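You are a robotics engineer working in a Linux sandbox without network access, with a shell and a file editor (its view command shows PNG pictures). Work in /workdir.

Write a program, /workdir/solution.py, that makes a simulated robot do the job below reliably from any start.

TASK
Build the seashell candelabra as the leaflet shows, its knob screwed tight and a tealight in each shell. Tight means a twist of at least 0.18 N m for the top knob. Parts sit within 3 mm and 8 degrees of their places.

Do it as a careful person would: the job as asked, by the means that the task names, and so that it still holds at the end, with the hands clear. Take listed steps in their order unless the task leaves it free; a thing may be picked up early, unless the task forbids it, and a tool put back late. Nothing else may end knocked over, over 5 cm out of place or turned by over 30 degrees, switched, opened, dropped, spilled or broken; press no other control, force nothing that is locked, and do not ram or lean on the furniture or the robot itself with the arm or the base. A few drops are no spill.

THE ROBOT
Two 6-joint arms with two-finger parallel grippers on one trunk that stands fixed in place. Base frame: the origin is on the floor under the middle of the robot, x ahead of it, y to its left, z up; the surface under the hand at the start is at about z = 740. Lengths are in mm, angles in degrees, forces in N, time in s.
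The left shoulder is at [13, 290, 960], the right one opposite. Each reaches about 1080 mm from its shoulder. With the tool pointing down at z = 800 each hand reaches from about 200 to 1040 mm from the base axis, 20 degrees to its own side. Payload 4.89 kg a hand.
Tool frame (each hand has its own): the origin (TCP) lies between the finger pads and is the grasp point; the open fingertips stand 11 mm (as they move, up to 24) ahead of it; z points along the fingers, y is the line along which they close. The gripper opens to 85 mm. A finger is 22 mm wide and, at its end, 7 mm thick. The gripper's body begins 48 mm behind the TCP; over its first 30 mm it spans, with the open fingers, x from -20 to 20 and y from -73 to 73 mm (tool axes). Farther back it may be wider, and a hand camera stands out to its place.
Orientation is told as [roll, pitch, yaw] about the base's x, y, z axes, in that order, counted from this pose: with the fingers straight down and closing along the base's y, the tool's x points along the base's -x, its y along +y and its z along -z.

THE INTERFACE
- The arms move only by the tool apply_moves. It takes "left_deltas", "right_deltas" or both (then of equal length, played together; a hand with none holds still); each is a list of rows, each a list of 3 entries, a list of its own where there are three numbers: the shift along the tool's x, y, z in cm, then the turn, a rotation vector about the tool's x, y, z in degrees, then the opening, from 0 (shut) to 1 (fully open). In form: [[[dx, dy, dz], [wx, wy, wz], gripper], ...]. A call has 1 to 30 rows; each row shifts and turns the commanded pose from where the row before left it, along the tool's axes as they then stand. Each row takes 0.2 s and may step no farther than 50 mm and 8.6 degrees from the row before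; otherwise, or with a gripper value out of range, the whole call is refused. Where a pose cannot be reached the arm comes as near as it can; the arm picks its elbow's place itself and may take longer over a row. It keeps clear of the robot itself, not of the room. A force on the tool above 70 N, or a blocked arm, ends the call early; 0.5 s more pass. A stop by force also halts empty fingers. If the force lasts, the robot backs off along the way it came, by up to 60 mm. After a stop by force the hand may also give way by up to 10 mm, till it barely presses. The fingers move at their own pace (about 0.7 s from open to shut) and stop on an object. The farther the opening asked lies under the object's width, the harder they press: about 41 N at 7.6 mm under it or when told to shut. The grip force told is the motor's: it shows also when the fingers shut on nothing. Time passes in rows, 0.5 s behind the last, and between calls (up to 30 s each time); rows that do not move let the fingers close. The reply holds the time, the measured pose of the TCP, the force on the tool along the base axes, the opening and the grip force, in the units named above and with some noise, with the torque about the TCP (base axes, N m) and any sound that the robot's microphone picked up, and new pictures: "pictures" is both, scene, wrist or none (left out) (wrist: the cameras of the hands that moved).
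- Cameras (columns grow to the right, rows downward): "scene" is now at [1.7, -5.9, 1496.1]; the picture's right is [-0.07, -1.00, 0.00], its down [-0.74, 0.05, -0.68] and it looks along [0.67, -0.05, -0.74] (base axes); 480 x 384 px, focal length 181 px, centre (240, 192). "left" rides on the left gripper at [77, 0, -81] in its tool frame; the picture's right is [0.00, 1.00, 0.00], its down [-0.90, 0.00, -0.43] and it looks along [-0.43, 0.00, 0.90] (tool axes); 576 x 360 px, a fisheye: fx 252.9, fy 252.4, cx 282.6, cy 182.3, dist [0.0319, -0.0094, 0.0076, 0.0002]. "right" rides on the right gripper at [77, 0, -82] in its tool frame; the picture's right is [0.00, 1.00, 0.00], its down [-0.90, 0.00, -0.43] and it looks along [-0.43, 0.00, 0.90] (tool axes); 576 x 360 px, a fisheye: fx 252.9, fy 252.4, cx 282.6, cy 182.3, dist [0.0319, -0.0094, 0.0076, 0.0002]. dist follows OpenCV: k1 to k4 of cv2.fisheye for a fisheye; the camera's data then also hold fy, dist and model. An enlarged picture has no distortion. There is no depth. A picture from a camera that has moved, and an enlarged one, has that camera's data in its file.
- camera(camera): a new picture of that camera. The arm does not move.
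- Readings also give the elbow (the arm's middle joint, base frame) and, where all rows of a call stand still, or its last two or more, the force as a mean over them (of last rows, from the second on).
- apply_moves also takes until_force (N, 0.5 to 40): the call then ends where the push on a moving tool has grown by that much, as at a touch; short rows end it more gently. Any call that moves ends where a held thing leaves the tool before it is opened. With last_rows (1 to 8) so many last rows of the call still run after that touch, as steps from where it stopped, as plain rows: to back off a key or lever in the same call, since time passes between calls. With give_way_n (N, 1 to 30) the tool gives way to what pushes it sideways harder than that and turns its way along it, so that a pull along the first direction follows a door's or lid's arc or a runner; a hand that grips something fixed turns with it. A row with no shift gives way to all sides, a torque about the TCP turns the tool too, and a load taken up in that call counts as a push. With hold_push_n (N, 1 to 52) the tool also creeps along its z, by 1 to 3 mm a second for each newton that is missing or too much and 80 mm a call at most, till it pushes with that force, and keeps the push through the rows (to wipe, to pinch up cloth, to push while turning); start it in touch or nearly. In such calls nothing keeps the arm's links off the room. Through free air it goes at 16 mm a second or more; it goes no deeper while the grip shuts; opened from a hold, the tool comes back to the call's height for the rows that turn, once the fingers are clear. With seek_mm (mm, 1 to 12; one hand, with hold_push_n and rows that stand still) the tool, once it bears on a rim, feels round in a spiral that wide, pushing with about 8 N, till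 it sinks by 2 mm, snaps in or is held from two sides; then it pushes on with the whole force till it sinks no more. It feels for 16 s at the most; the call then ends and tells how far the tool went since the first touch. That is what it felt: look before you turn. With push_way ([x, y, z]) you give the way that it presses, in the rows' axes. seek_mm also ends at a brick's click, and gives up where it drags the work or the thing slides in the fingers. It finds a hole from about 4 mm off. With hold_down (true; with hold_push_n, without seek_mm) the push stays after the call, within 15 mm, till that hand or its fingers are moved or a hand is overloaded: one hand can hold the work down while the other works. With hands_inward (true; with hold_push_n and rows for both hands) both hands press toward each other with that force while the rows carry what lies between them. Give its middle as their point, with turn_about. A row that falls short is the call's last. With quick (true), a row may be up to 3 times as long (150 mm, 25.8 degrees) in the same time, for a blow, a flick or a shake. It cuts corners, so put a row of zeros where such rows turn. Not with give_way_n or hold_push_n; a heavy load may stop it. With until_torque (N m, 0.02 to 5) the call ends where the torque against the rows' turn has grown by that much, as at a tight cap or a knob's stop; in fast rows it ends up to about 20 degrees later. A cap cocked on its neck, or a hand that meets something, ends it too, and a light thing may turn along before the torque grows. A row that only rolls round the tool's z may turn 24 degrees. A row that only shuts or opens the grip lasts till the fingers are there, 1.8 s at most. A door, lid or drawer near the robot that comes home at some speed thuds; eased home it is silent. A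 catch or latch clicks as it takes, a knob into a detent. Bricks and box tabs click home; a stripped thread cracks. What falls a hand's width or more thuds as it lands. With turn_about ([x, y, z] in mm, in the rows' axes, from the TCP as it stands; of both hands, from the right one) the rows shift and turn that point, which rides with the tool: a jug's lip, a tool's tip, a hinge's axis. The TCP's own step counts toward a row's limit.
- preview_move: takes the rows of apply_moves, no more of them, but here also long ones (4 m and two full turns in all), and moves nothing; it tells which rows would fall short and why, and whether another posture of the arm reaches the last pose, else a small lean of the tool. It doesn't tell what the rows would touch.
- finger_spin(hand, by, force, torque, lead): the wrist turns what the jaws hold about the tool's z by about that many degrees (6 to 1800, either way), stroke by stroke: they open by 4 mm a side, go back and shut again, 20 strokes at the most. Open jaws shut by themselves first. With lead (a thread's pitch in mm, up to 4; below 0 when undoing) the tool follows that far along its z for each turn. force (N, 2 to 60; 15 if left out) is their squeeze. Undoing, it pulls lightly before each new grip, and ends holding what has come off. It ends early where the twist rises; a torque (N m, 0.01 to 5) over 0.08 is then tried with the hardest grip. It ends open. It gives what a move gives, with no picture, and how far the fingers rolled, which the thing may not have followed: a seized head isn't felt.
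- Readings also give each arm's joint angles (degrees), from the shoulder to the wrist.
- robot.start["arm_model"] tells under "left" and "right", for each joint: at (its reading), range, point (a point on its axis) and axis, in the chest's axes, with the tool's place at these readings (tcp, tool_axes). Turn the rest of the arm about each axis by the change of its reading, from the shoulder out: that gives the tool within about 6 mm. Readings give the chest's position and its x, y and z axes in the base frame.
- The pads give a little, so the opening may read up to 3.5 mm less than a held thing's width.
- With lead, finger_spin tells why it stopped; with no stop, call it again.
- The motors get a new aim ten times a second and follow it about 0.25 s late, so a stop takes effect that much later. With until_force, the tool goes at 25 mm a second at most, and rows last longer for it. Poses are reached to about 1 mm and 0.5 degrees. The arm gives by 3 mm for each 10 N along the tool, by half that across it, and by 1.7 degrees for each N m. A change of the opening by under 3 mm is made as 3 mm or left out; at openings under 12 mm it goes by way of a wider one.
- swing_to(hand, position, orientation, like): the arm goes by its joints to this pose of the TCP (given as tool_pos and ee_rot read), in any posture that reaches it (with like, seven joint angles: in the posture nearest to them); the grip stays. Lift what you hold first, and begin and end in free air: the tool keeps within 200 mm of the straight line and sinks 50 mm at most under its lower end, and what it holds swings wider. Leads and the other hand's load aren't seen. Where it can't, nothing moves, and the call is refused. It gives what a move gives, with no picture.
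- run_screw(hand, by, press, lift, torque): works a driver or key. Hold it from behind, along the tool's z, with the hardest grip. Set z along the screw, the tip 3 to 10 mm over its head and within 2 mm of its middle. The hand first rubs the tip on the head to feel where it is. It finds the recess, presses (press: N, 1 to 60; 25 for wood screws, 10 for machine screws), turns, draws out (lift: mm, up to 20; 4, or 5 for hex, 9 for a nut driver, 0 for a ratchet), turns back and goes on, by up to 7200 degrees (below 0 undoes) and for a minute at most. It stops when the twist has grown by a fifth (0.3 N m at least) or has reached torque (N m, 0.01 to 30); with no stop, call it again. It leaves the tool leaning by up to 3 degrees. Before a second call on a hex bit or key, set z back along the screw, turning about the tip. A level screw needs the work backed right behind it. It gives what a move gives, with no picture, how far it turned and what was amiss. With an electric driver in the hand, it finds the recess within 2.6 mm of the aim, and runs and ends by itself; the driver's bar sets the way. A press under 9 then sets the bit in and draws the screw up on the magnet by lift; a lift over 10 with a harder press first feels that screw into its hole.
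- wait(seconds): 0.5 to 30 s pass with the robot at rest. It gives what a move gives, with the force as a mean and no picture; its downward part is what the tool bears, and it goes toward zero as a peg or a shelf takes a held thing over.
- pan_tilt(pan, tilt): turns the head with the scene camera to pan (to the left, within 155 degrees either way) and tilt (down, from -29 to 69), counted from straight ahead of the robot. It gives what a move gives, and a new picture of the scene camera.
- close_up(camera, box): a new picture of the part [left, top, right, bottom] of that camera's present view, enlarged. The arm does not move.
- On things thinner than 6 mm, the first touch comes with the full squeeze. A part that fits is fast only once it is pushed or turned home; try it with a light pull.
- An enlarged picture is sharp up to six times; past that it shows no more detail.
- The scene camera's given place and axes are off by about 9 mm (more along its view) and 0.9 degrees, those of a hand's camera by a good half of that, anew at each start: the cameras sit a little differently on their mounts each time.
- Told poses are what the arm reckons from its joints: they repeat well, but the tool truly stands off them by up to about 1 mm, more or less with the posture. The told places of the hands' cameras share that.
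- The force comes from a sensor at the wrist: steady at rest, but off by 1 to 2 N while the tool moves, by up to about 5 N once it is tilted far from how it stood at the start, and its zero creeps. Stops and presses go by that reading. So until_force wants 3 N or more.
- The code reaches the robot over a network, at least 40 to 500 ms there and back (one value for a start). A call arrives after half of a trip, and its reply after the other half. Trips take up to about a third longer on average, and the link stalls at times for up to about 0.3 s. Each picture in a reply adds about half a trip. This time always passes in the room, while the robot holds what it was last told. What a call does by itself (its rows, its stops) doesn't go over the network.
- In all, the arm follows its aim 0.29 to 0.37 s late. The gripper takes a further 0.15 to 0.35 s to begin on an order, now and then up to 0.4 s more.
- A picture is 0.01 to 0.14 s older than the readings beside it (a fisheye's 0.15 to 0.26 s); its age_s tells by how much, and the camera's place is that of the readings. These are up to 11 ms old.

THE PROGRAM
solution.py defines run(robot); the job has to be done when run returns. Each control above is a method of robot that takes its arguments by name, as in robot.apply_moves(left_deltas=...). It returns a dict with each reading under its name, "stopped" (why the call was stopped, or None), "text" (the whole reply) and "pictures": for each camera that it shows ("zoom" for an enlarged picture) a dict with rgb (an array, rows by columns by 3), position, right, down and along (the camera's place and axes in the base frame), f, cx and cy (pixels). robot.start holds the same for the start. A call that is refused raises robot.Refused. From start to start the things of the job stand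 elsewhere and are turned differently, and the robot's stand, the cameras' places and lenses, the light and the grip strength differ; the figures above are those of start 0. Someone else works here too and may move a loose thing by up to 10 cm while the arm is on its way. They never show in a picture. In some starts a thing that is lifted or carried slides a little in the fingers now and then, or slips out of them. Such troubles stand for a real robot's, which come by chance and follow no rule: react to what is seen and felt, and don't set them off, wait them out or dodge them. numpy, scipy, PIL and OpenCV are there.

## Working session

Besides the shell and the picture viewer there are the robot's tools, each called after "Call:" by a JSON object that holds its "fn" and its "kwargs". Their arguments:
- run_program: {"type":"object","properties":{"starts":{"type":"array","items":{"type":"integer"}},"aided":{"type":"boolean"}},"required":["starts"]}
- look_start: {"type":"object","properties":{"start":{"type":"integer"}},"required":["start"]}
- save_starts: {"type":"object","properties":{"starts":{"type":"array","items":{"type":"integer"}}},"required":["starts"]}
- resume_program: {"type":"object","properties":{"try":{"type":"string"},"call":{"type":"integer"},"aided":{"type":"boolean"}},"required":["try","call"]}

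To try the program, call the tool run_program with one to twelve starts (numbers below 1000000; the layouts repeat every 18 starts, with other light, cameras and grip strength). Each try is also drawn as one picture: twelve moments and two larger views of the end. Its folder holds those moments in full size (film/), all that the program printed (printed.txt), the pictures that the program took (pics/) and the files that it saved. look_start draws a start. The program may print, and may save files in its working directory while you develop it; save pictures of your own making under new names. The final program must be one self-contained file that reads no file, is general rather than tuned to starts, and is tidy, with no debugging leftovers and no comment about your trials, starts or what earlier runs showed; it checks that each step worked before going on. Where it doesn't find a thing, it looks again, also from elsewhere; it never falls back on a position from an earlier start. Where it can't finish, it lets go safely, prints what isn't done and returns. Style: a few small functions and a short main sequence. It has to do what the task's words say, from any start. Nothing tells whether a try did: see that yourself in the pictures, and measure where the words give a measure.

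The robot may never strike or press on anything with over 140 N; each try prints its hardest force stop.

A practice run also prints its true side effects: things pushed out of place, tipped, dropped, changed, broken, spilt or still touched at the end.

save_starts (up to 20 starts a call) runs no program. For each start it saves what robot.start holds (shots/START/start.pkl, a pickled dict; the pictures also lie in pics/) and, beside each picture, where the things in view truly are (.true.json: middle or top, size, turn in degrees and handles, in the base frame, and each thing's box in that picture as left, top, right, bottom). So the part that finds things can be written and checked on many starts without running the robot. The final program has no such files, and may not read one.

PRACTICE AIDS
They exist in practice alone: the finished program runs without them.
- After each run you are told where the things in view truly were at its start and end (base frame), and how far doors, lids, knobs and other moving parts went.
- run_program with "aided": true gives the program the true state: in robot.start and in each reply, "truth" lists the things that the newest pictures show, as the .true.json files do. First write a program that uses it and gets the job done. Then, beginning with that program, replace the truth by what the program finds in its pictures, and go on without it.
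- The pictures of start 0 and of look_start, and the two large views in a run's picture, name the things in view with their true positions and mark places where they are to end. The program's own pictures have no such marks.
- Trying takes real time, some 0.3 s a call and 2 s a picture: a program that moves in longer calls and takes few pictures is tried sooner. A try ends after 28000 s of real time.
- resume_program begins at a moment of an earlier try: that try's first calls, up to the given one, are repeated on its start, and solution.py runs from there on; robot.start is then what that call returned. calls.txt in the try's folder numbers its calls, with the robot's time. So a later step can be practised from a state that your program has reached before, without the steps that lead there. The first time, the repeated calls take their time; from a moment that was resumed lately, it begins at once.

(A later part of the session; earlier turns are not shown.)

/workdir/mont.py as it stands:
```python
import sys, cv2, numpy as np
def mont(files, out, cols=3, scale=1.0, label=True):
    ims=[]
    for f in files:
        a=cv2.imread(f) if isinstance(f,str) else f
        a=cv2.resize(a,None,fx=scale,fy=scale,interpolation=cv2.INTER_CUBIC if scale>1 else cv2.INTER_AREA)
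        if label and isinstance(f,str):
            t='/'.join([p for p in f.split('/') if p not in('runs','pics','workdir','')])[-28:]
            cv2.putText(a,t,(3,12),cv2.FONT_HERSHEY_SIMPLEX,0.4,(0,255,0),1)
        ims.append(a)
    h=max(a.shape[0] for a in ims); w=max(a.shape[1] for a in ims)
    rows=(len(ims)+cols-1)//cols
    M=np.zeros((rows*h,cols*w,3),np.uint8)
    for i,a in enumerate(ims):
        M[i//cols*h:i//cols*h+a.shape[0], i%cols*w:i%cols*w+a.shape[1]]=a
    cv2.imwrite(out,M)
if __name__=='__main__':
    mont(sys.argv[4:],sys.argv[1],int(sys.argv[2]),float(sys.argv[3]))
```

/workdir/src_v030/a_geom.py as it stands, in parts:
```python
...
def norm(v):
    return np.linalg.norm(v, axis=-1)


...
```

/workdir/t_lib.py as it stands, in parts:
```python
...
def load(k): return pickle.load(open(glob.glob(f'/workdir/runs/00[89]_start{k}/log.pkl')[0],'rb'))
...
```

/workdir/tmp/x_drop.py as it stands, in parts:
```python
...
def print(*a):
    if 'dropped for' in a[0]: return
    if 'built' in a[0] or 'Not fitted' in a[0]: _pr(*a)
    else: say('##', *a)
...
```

View /workdir/runs/030_start516/film.png

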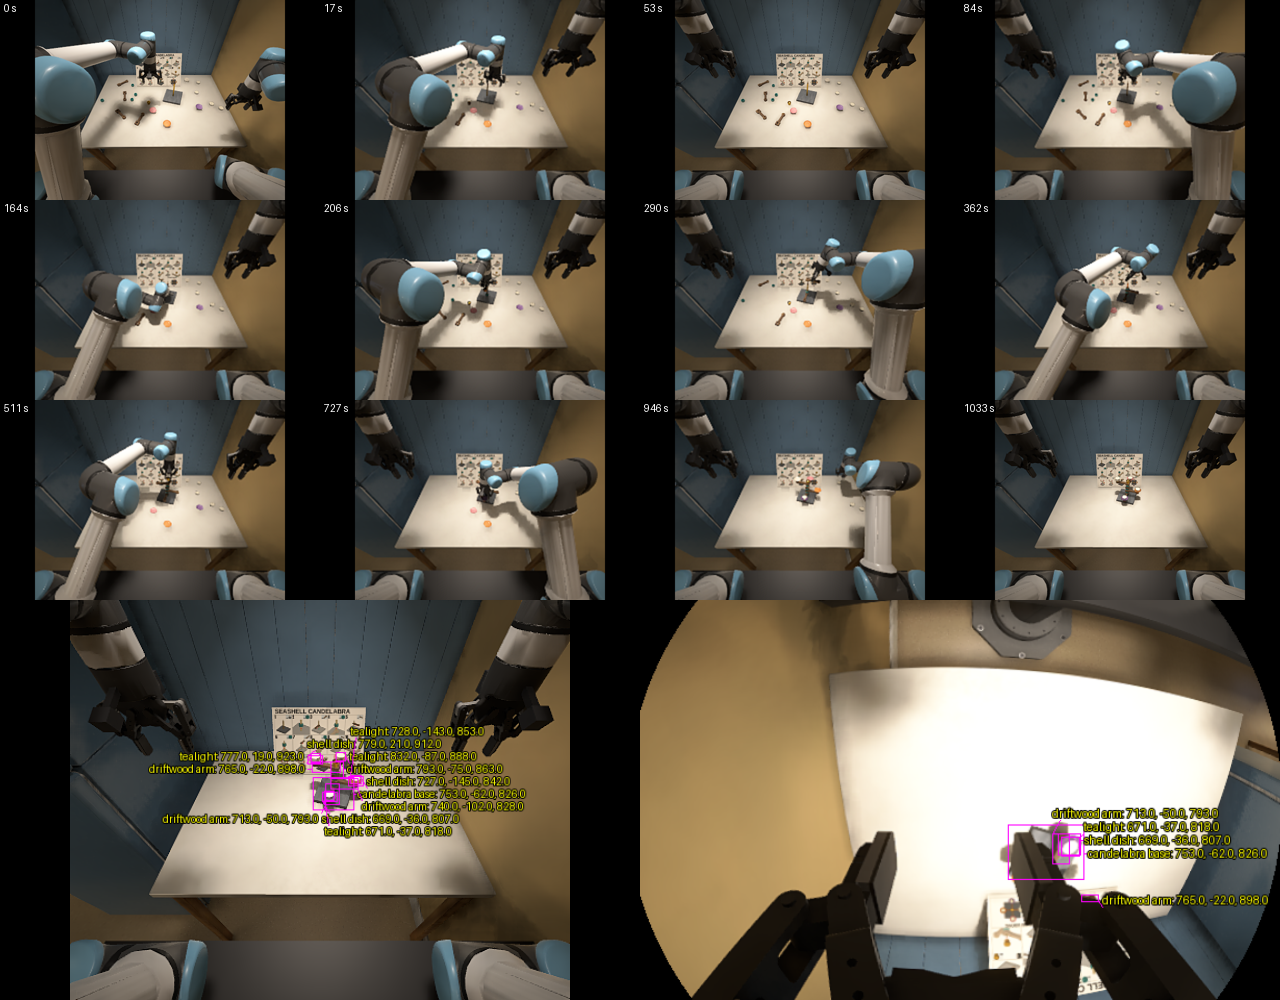

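```bash
cd /workdir && python3 -c "
import cv2,glob
for f in sorted(glob.glob('runs/030_start*/film.png')): print(f, cv2.imread(f).shape)
print(cv2.imread(sorted(glob.glob('runs/030_start516/film/*'))[-1]).shape)
"; for k in 516 519 525 527; do echo == $k; cat runs/030_start$k/printed.txt | tail -40; done
```

```text
runs/030_start516/film.png (1000, 1280, 3)
runs/030_start517/film.png (1000, 1280, 3)
runs/030_start518/film.png (1000, 1280, 3)
runs/030_start519/film.png (1000, 1280, 3)
runs/030_start520/film.png (1000, 1280, 3)
runs/030_start521/film.png (1000, 1280, 3)
runs/030_start522/film.png (1000, 1280, 3)
runs/030_start523/film.png (1000, 1280, 3)
runs/030_start524/film.png (1000, 1280, 3)
runs/030_start525/film.png (1000, 1280, 3)
runs/030_start526/film.png (1000, 1280, 3)
runs/030_start527/film.png (1000, 1280, 3)
(400, 640, 3)
== 516
measuring the cameras: the base has been moved
The candelabra is built.
== 519
fitting the arm: the fingers did not close on it
The candelabra is built.
== 525
fitting the bead: the fingers did not close on it
The candelabra is built.
== 527
fitting the arm: the left hand was stopped on its way up: stopped in row 4 (left hand): the held thing left the tool; the commanded pose is now the measured one
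fitting the knob: the fingers did not close on it
fitting the knob: the left hand was stopped on its way up: stopped in row 7 (left hand): the held thing left the tool; the commanded pose is now the measured one
The candelabra is built.
```

```bash
cd /workdir && ls runs/030_start516/pics | tail -12; tail -12 runs/030_start516/calls.txt | cut -c1-200; sed -n '/^def run/,$p' solution.py; grep -n "^def " solution.py | tail -30
```

```text
380_zoom.json
380_zoom.png
386_zoom.json
386_zoom.png
393_zoom.json
393_zoom.png
395_zoom.json
395_zoom.png
401_zoom.json
401_zoom.png
407_zoom.json
407_zoom.png
353 1009.5 s apply_moves
354 1011.7 s apply_moves
355 1016.8 s apply_moves
356 1016.9 s close_up
357 1018.9 s apply_moves
358 1020.3 s apply_moves
359 1023.7 s apply_moves
360 1025.5 s apply_moves
361 1027.7 s apply_moves
362 1027.8 s close_up
363 1029.5 s apply_moves
364 1033.1 s apply_moves
def run(robot):
    bench = Bench(robot)
    try:
        persist(bench, "measuring the cameras", Bench.calibrate)
        persist(bench, "finding the parts", take_stock)
        for step in STEPS:
            persist(bench, f"fitting the {step.kind.name}", fit_part, step, again=fit_again)
            bench.built.append(Part(step.kind, inv(bench.base) @ bench.seat(step)))
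        print("The candelabra is built.")
    except Trouble as trouble:
        print(f"{trouble}. Not fitted: {', '.join(step.kind.name for step in STEPS[len(bench.built):])}.")
    try:
        persist(bench, "clearing the hands", empty_hands)
    except Trouble as trouble:
        print(f"{trouble}.")
871:def fit_mount(views, mount, base):
1092:def look_rise(step):
1096:def in_frame(kind, T, margin):
1101:def resting_place(bench, part, *groups):
1119:def turning_grips(bench, kind):
1125:def in_the_way(bench, part, kind):
1131:def choose(bench, step):
1157:def examine(bench, hand, part, turns=None):
1175:def find_hinge(bench, shell):
1184:def approach(bench, step):
1201:def take(bench, part, grip):
1218:def ease_down(hand, level, catches=()):
1244:def let_go(hand):
1250:def lay_down(bench, hand, T):
1258:def put_away(bench, hand):
1263:def turn_over(bench, hand):
1273:def fetch(bench, step):
1289:def seated_tool(bench, hand, step):
1299:def take_aim(bench, hand, step):
1324:def set_on(bench, hand, step):
1338:def screw_down(bench, hand):
1350:def seated(bench, hand, step):
1362:def fit_part(bench, step):
1374:def fit_again(bench, step):
1385:def empty_hands(bench):
1397:def knob_grips(bench, base):
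1403:def draw_base_nearer(bench):
1427:def take_stock(bench):
1434:def persist(bench, what, action, *args, again=None):
1444:def run(robot):
```

```bash
cd /workdir && python3 - <<'E'
import glob,cv2
from mont import mont
ims=[]
for k in range(516,528):
    f=sorted(glob.glob(f'runs/030_start{k}/film/*'))[-1]
    a=cv2.imread(f)
    # last scene zoom taken by the program, if any
    ims.append(f)
mont(ims,'tmp/end030_film.png',4,0.6)
ims=[]
for k in range(516,528):
    fs=sorted(glob.glob(f'runs/030_start{k}/pics/*_zoom.png'))
    a=cv2.imread(fs[-1]); a=cv2.resize(a,(400,int(400*a.shape[0]/a.shape[1])),interpolation=cv2.INTER_AREA)
    cv2.putText(a,str(k),(5,20),cv2.FONT_HERSHEY_SIMPLEX,0.7,(0,255,0),2)
    ims.append(a)
mont(ims,'tmp/end030_zoom.png',4,1.0)
E
```

```text
(no output)
```

View /workdir/tmp/end030_zoom.png

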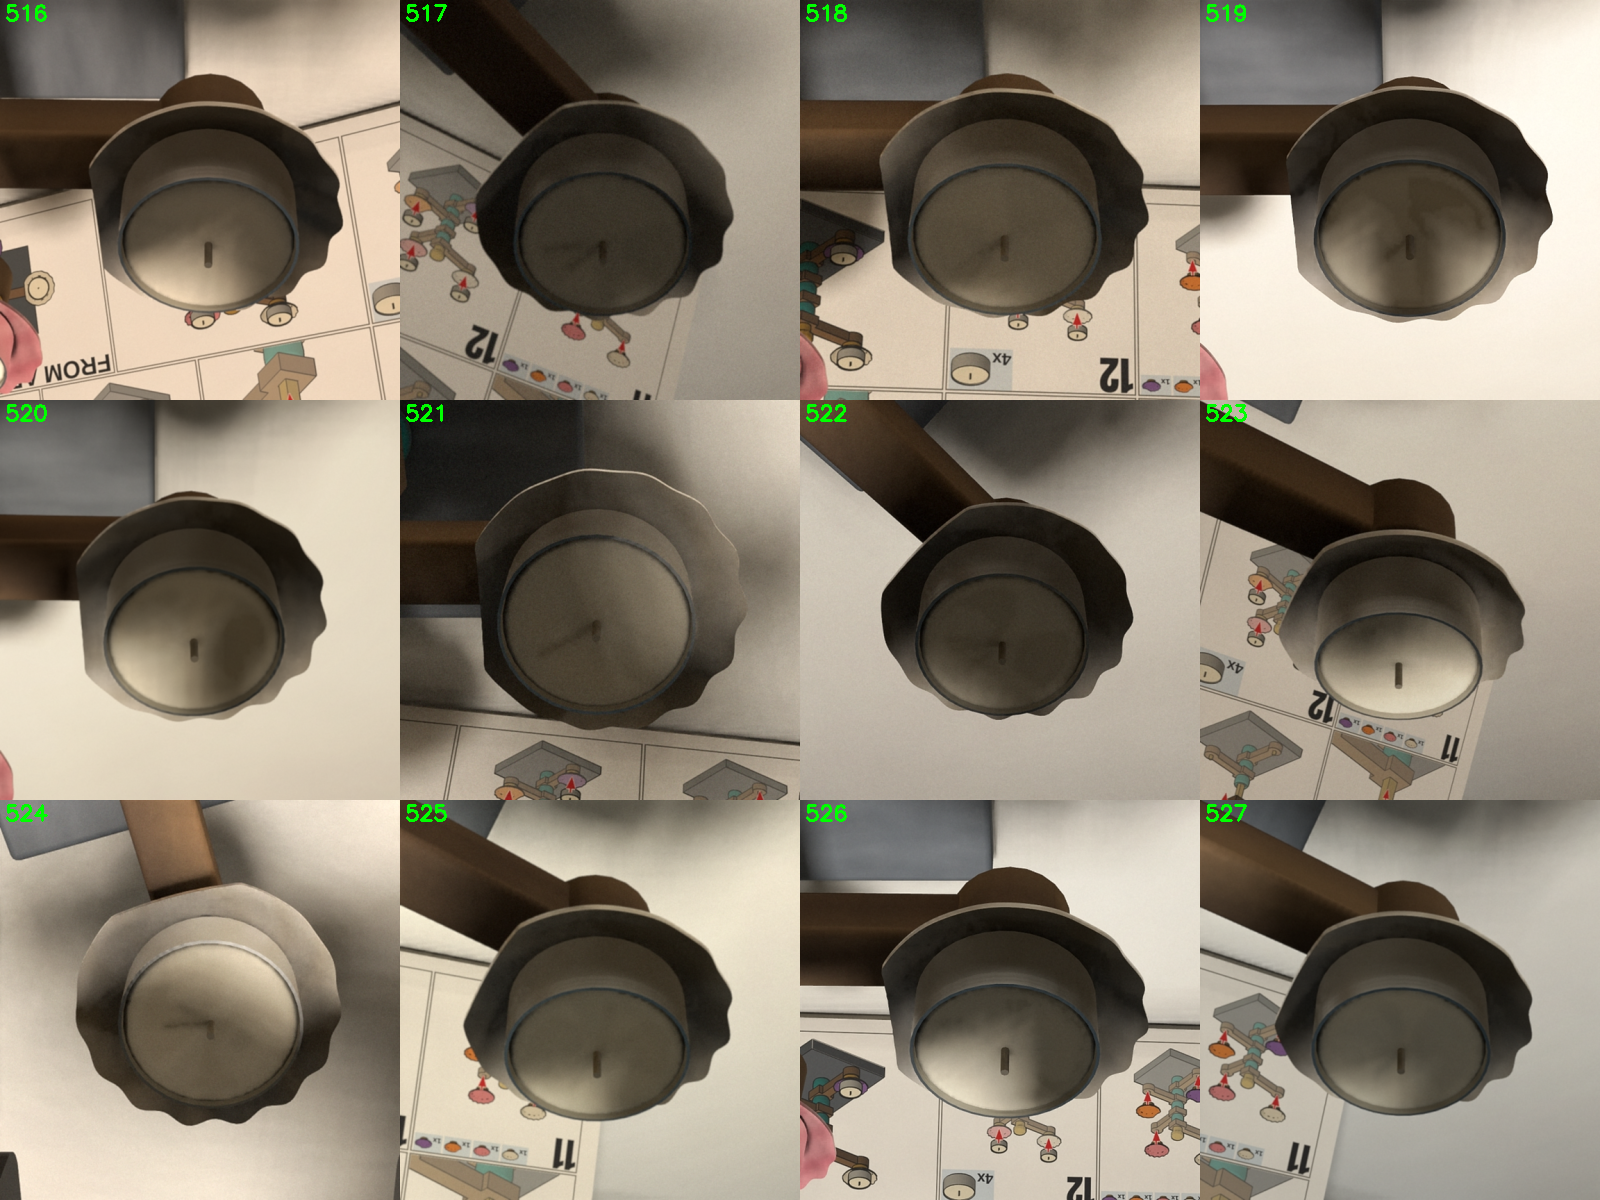

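View /workdir/tmp/end030_film.png

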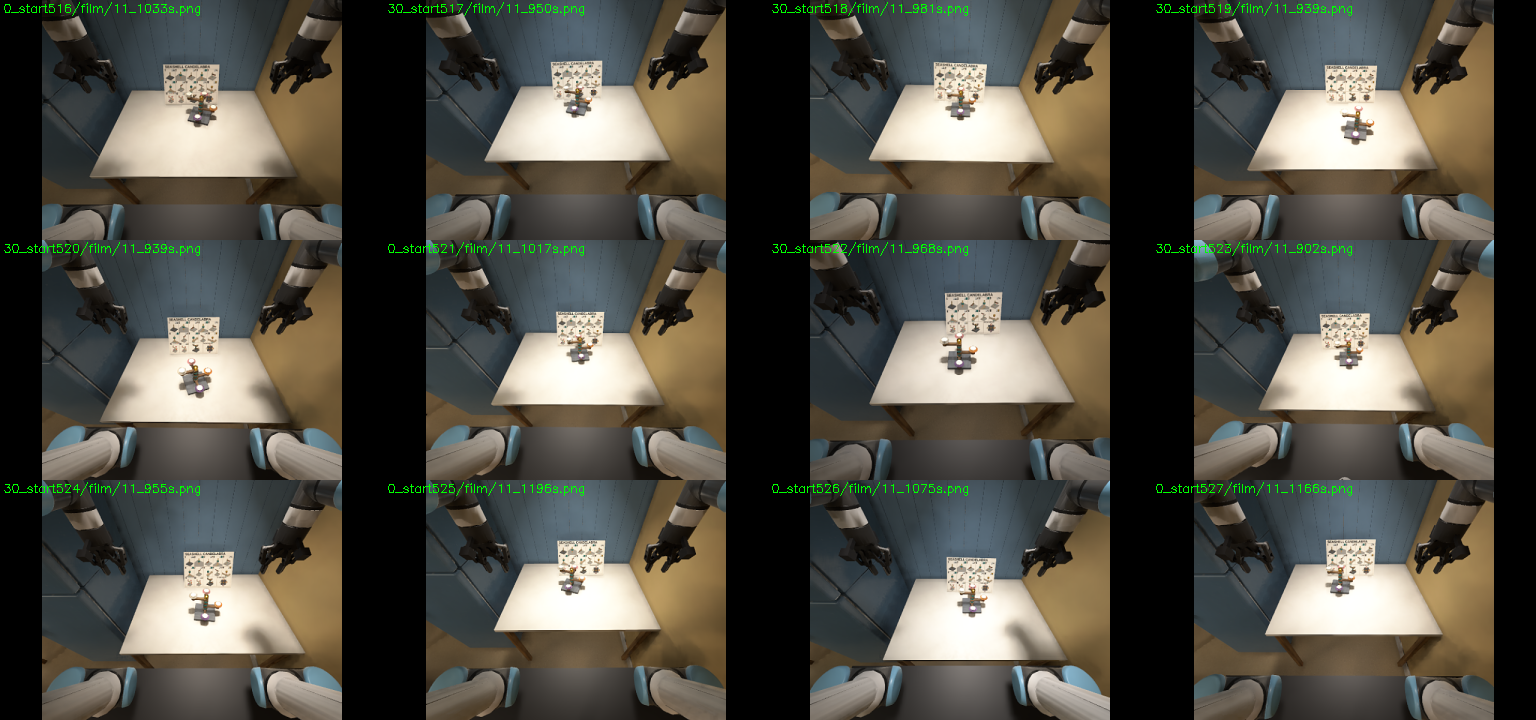

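```bash
cd /workdir && sed -n 1285,1396p solution.py; python3 - <<'E'
import glob,cv2,json,numpy as np
from mont import mont
# every close-up whose optical axis ends near a finished tealight / the knob: list the last ones per start
for k in (516,527):
    calls=[l.split() for l in open(f'runs/030_start{k}/calls.txt') if l.strip()]
    print(k,[ (c[0],c[1],c[3]) for c in calls if len(c)>3 and c[3] not in('apply_moves','close_up','preview_move')][-12:])
    print([f.split('/')[-1] for f in sorted(glob.glob(f'runs/030_start{k}/pics/*.png'))][-30:])
E
```

```text
# ---------------------------------------------------------------- building

def seated_tool(bench, hand, step):
    """The easiest frame of the tool that puts its load on the step's seat."""
    space, turns = bench.spaces()[hand], range(0, 360, 15 if step.kind.round else 360)
    tools = [bench.seat(step) @ frame(yaw=yaw) @ inv(hand.load.T) for yaw in turns]
    costs = [strain(space, tool, hand.grip.hold.width, look_rise(step)) for tool in tools]
    if min(costs) == np.inf:
        raise Trouble("its seat is out of reach in this grip")
    return tools[np.argmin(costs)]


def take_aim(bench, hand, step):
    """Holds the load over its seat and measures both; returns the tool's frame with the load seated."""
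    tool = seated_tool(bench, hand, step)
    turn = yaw_of(inv(bench.seat(step)) @ tool @ hand.load.T) if step.kind.round else 0
    bench.move(hand, shifted(tool, look_rise(step) * UP))
    kind, T = (POST, bench.base) if step.support is None else bench.parts()[len(bench.loose) + step.support]
    mark = PEGS if kind is ARMS else kind
    view = hand.look(np.vstack([in_frame(mark, T, 8), in_frame(step.kind, hand.pose @ hand.load.T, 8)]))
    score, held = locate_load(view.behind(bench.cover()), hand.load)
    if score < 0.3:
        raise Trouble("it has shifted too far in the fingers")
    hand.load = Part(step.kind, held)
    view = view.behind(bench.cover(T) + step.kind.shape.at(hand.pose @ hand.load.T))
    score, seen = locate_base(view, BASE, T, 9) if kind is POST else locate(view, mark, T, 9)
    if score < FAIR_MATCH:
        raise Trouble(f"the {kind.name} is not where it was")
    if kind is POST:
        off = seen[:3, 3] - T[:3, 3]
        blend = frame(T[:3, 3] + off / 3, yaw_of(T) + wrap(yaw_of(seen) - yaw_of(T)) / 3)
        bench.base = seen if norm(off) > 2 else blend
    else:
        bench.built[step.support] = Part(kind, inv(bench.base) @ seen)
    return bench.seat(step) @ frame(yaw=turn) @ inv(hand.load.T)


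def set_on(bench, hand, step):
    """Slides the load down into its seat; the knob only as far as the tip of the screw."""
    stop = 6 if step.kind is KNOBS else 0
    for offset in ((0, 0), (0, 0), (2, 0), (-2, 0), (0, 2), (0, -2)):
        tool = shifted(take_aim(bench, hand, step), [*offset, 0])
        hand.go(shifted(tool, (step.drop + 9) * UP))
        hand.go(shifted(tool, (step.drop + 5) * UP))
        catches = [(max(step.drop - stop - 22, -4), step.drop - stop + 5)]
        if abs(ease_down(hand, bench.seat(step)[2, 3] + stop, catches)) < 2.5:
            return
        hand.rise()
    raise Trouble("it does not go into its seat")


def screw_down(bench, hand):
    """Turns the knob till the wrist feels that it is tight; a cocked one would bind within the first turns."""
    rolled, tight = 0, False
    while not tight and rolled < 6000:
        reply = bench.robot.finger_spin(hand=hand.side, by=1800, force=15, torque=KNOB_TORQUE, lead=1)
        tight = "torque asked for" in str(hand.read(reply))
        rolled += max(reply["fingers rolled"], 200)
    let_go(hand)
    if not tight or rolled < 1400:
        raise Trouble("it did not come tight on its seat")


def seated(bench, hand, step):
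    """Looks whether the step's part sits in its place; arms sag until the knob clamps them."""
    seat, hub = bench.seat(step), frame([-HALF_ARM, 0, 7])
    view = hand.look(in_frame(step.kind, seat, 12)).behind(bench.cover())
    for sag in (3, 8) if step.kind is ARMS else (0,):
        expected = seat @ hub @ frame(pitch=sag) @ inv(hub)
        score, T = locate(view, step.kind, expected, 8)
        if score > FAIR_MATCH and norm(T[:3, 3] - expected[:3, 3]) < 5:
            return True
    return False


def fit_part(bench, step):
    hand = fetch(bench, step)
    set_on(bench, hand, step)
    if step.kind is KNOBS:
        screw_down(bench, hand)
    else:
        let_go(hand)
    if not seated(bench, hand, step):
        bench.dropped.append(step.kind)
        raise Trouble("it does not sit in its place")


def fit_again(bench, step):
    """After a mishap, looks at everything afresh; a part that slipped may have fallen into its place."""
    empty_hands(bench)
    take_stock(bench)
    if step.kind in bench.wanted() and step.kind is not KNOBS:
        hand = bench.overlook(carry(bench.seat(step), 15 * UP), 200, slant=30)
        if hand and seated(bench, hand, step):
            return
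    fit_part(bench, step)


def empty_hands(bench):
    """Sets down what the hands still hold, and parks them."""
    for hand in bench.hands:
        if hand.load and not hand.holds():
            bench.dropped.append(hand.load.kind.upright)
            hand.load = None
        hand.rise()
        if hand.load:
            put_away(bench, hand)
    bench.park()


516 [('5', '9.3', 'pan_tilt'), ('6', '10.2', 'camera'), ('27', '52.3', 'pan_tilt'), ('28', '53.2', 'camera'), ('45', '89.8', 'camera'), ('213', '585.6', 'finger_spin'), ('214', '652.8', 'finger_spin'), ('215', '689.8', 'finger_spin')]
['259_zoom.png', '261_zoom.png', '267_zoom.png', '274_zoom.png', '277_zoom.png', '280_zoom.png', '286_zoom.png', '296_zoom.png', '298_zoom.png', '300_zoom.png', '308_zoom.png', '314_zoom.png', '317_zoom.png', '320_zoom.png', '332_zoom.png', '335_zoom.png', '342_zoom.png', '348_zoom.png', '351_zoom.png', '357_zoom.png', '363_zoom.png', '366_zoom.png', '372_zoom.png', '378_zoom.png', '380_zoom.png', '386_zoom.png', '393_zoom.png', '395_zoom.png', '401_zoom.png', '407_zoom.png']
527 [('5', '9.5', 'pan_tilt'), ('6', '10.6', 'camera'), ('23', '50.5', 'camera'), ('92', '244.6', 'camera'), ('209', '571.1', 'camera'), ('224', '602.6', 'camera'), ('256', '753.5', 'finger_spin'), ('257', '818.2', 'finger_spin'), ('258', '855.3', 'finger_spin')]
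['291_zoom.png', '302_zoom.png', '306_zoom.png', '308_zoom.png', '314_zoom.png', '320_zoom.png', '323_zoom.png', '325_zoom.png', '331_zoom.png', '337_zoom.png', '339_zoom.png', '342_zoom.png', '350_zoom.png', '356_zoom.png', '359_zoom.png', '361_zoom.png', '368_zoom.png', '374_zoom.png', '376_zoom.png', '382_zoom.png', '389_zoom.png', '391_zoom.png', '397_zoom.png', '403_zoom.png', '405_zoom.png', '411_zoom.png', '418_zoom.png', '420_zoom.png', '426_zoom.png', '432_zoom.png']
```

```bash
cd /workdir && python3 - <<'E'
import glob,cv2,json,numpy as np
from mont import mont
def pos(f):
    j=json.load(open(f[:-4]+'.json')); 
    return np.array(j.get('position') or j.get('camera',{}).get('position'))
print(json.load(open('runs/030_start516/pics/407_zoom.json')).keys())
ims=[]
for k in range(516,528):
    fs=sorted(glob.glob(f'runs/030_start{k}/pics/*_zoom.png'))
    P=[pos(f) for f in fs]; N=[int(f.split('/')[-1][:3]) for f in fs]
    # check pictures: same camera xy as the aiming picture before it, several calls later, above the build
    chk=[i for i in range(1,len(fs)) if N[i]-N[i-1]>=5 and np.linalg.norm((P[i]-P[i-1])[:2])<15 and P[i][2]>850]
    sel=[chk[-9]]+chk[-4:-1] if len(chk)>=9 else chk[-4:]
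    print(k,len(chk),[N[i] for i in chk])
    for i in sel:
        a=cv2.resize(cv2.imread(fs[i]),(200,200),interpolation=cv2.INTER_AREA)
        a=np.clip(255*(a/255.)**0.7,0,255).astype(np.uint8)
        cv2.putText(a,f'{k}/{N[i]}',(3,14),cv2.FONT_HERSHEY_SIMPLEX,0.45,(0,255,0),1)
        ims.append(a)
mont(ims,'tmp/end030_parts.png',8,1.0)
E
```

```text
dict_keys(['position', 'right', 'down', 'along', 'f', 'cx', 'cy', 'age_s'])
516 18 [35, 89, 113, 133, 159, 179, 198, 217, 235, 256, 274, 296, 314, 348, 363, 378, 393, 407]
517 17 [59, 90, 114, 141, 163, 184, 202, 219, 240, 261, 278, 310, 326, 342, 358, 372, 387]
518 16 [62, 92, 117, 138, 163, 183, 201, 222, 263, 285, 319, 337, 352, 366, 382, 398]
519 17 [57, 96, 117, 137, 155, 175, 193, 209, 232, 250, 268, 285, 305, 319, 334, 349, 363]
520 16 [58, 82, 102, 124, 145, 163, 182, 201, 242, 259, 277, 297, 313, 328, 344, 358]
521 16 [64, 93, 133, 152, 173, 192, 210, 226, 266, 286, 304, 325, 340, 355, 370, 385]
522 17 [57, 83, 104, 125, 144, 164, 183, 200, 221, 255, 278, 297, 318, 333, 348, 362, 377]
523 17 [58, 81, 101, 122, 141, 159, 177, 194, 215, 236, 253, 270, 288, 304, 318, 333, 348]
524 17 [58, 81, 109, 147, 166, 184, 201, 218, 241, 259, 277, 298, 317, 331, 346, 361, 376]
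525 18 [53, 74, 103, 122, 146, 184, 203, 224, 240, 283, 300, 316, 349, 372, 387, 402, 418, 434]
526 17 [59, 102, 123, 146, 165, 184, 202, 220, 245, 270, 290, 307, 323, 338, 353, 367, 382]
527 16 [60, 82, 104, 143, 164, 187, 205, 221, 320, 337, 356, 374, 389, 403, 418, 432]
```

View /workdir/tmp/end030_parts.png

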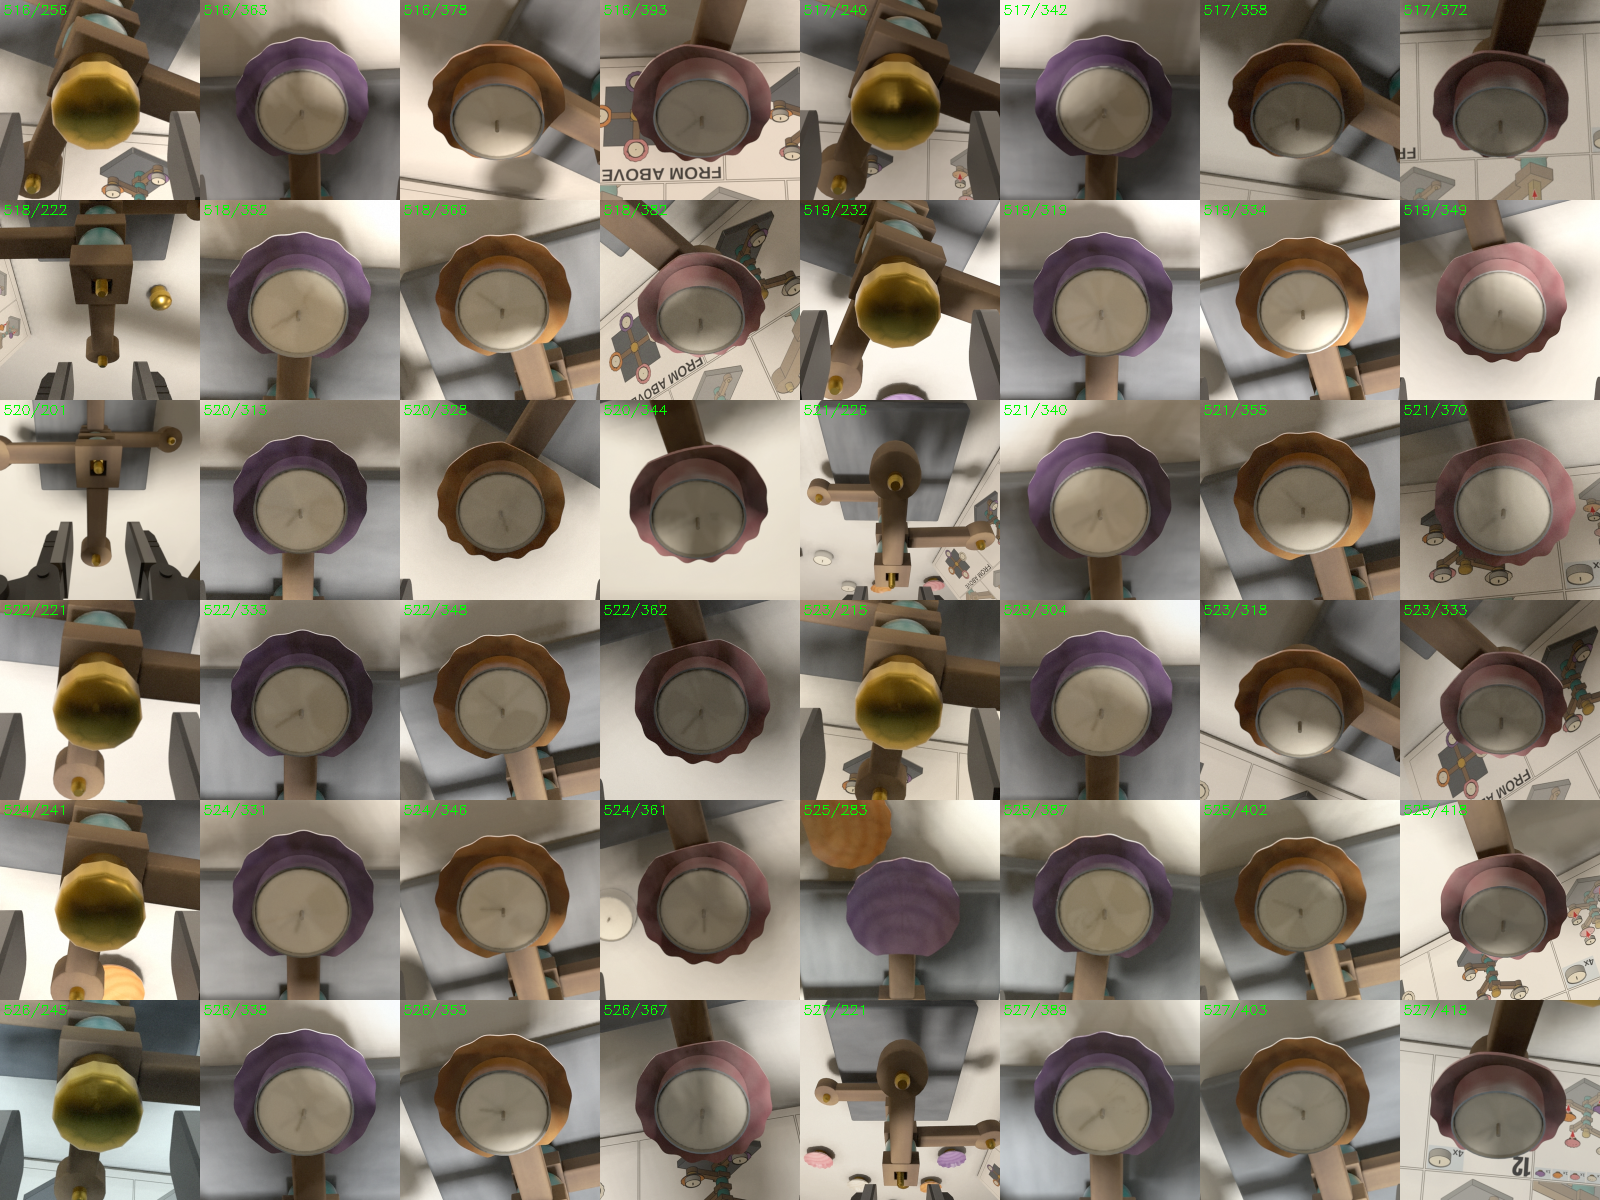

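```bash
cd /workdir && python3 - <<'E'
import glob,cv2,numpy as np
from mont import mont
ims=[]
for k in (518,520,521,525,527):
    calls=[l.split() for l in open(f'runs/030_start{k}/calls.txt') if l.strip()]
    calls=[c for c in calls if len(c)>3]
    last=max(i for i,c in enumerate(calls) if c[3]=='finger_spin')
    n=sum(c[3]=='close_up' for c in calls[:last])
    fs=sorted(glob.glob(f'runs/030_start{k}/pics/*_zoom.png'))
    print(k,len(fs),sum(c[3]=='close_up' for c in calls),fs[n])
    a=cv2.resize(cv2.imread(fs[n]),(300,300),interpolation=cv2.INTER_AREA)
    a=np.clip(255*(a/255.)**0.7,0,255).astype(np.uint8)
    cv2.putText(a,str(k),(3,14),cv2.FONT_HERSHEY_SIMPLEX,0.5,(0,255,0),1); ims.append(a)
mont(ims,'tmp/end030_knobs.png',5,1.0)
E
grep -n "KNOB_TORQUE" solution.py; grep -nE "open\(|truth|pickle|imwrite|import " solution.py; cmp solution.py runs/030_start527/solution.py && echo "same as tried"
```

```text
518 72 72 runs/030_start518/pics/243_zoom.png
520 70 70 runs/030_start520/pics/225_zoom.png
521 78 78 runs/030_start521/pics/247_zoom.png
525 83 83 runs/030_start525/pics/263_zoom.png
527 98 98 runs/030_start527/pics/302_zoom.png
1088:KNOB_TORQUE = 0.26
1342:        reply = bench.robot.finger_spin(hand=hand.side, by=1800, force=15, torque=KNOB_TORQUE, lead=1)
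1:from collections import namedtuple
2:from copy import copy
4:import cv2
5:import numpy as np
6:from scipy import ndimage
7:from scipy.spatial import ConvexHull
8:from scipy.spatial.distance import cdist
9:from scipy.spatial.transform import Rotation
same as tried
```

View /workdir/tmp/end030_knobs.png

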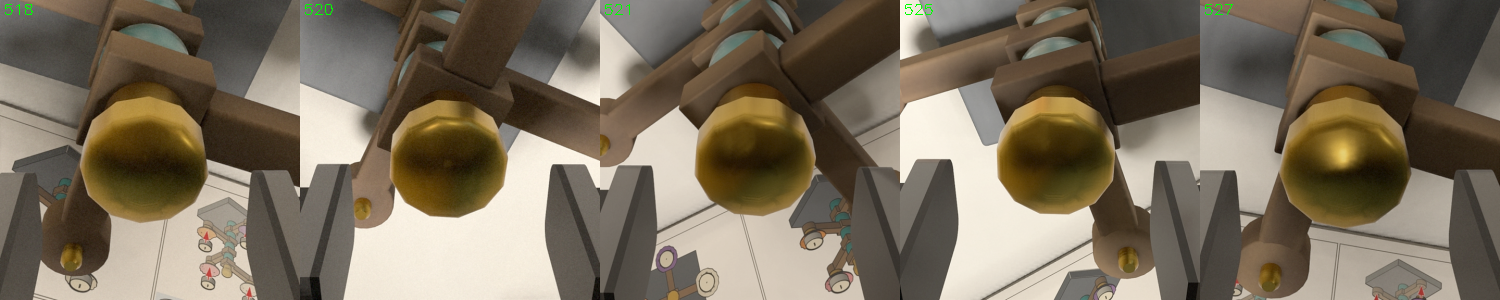

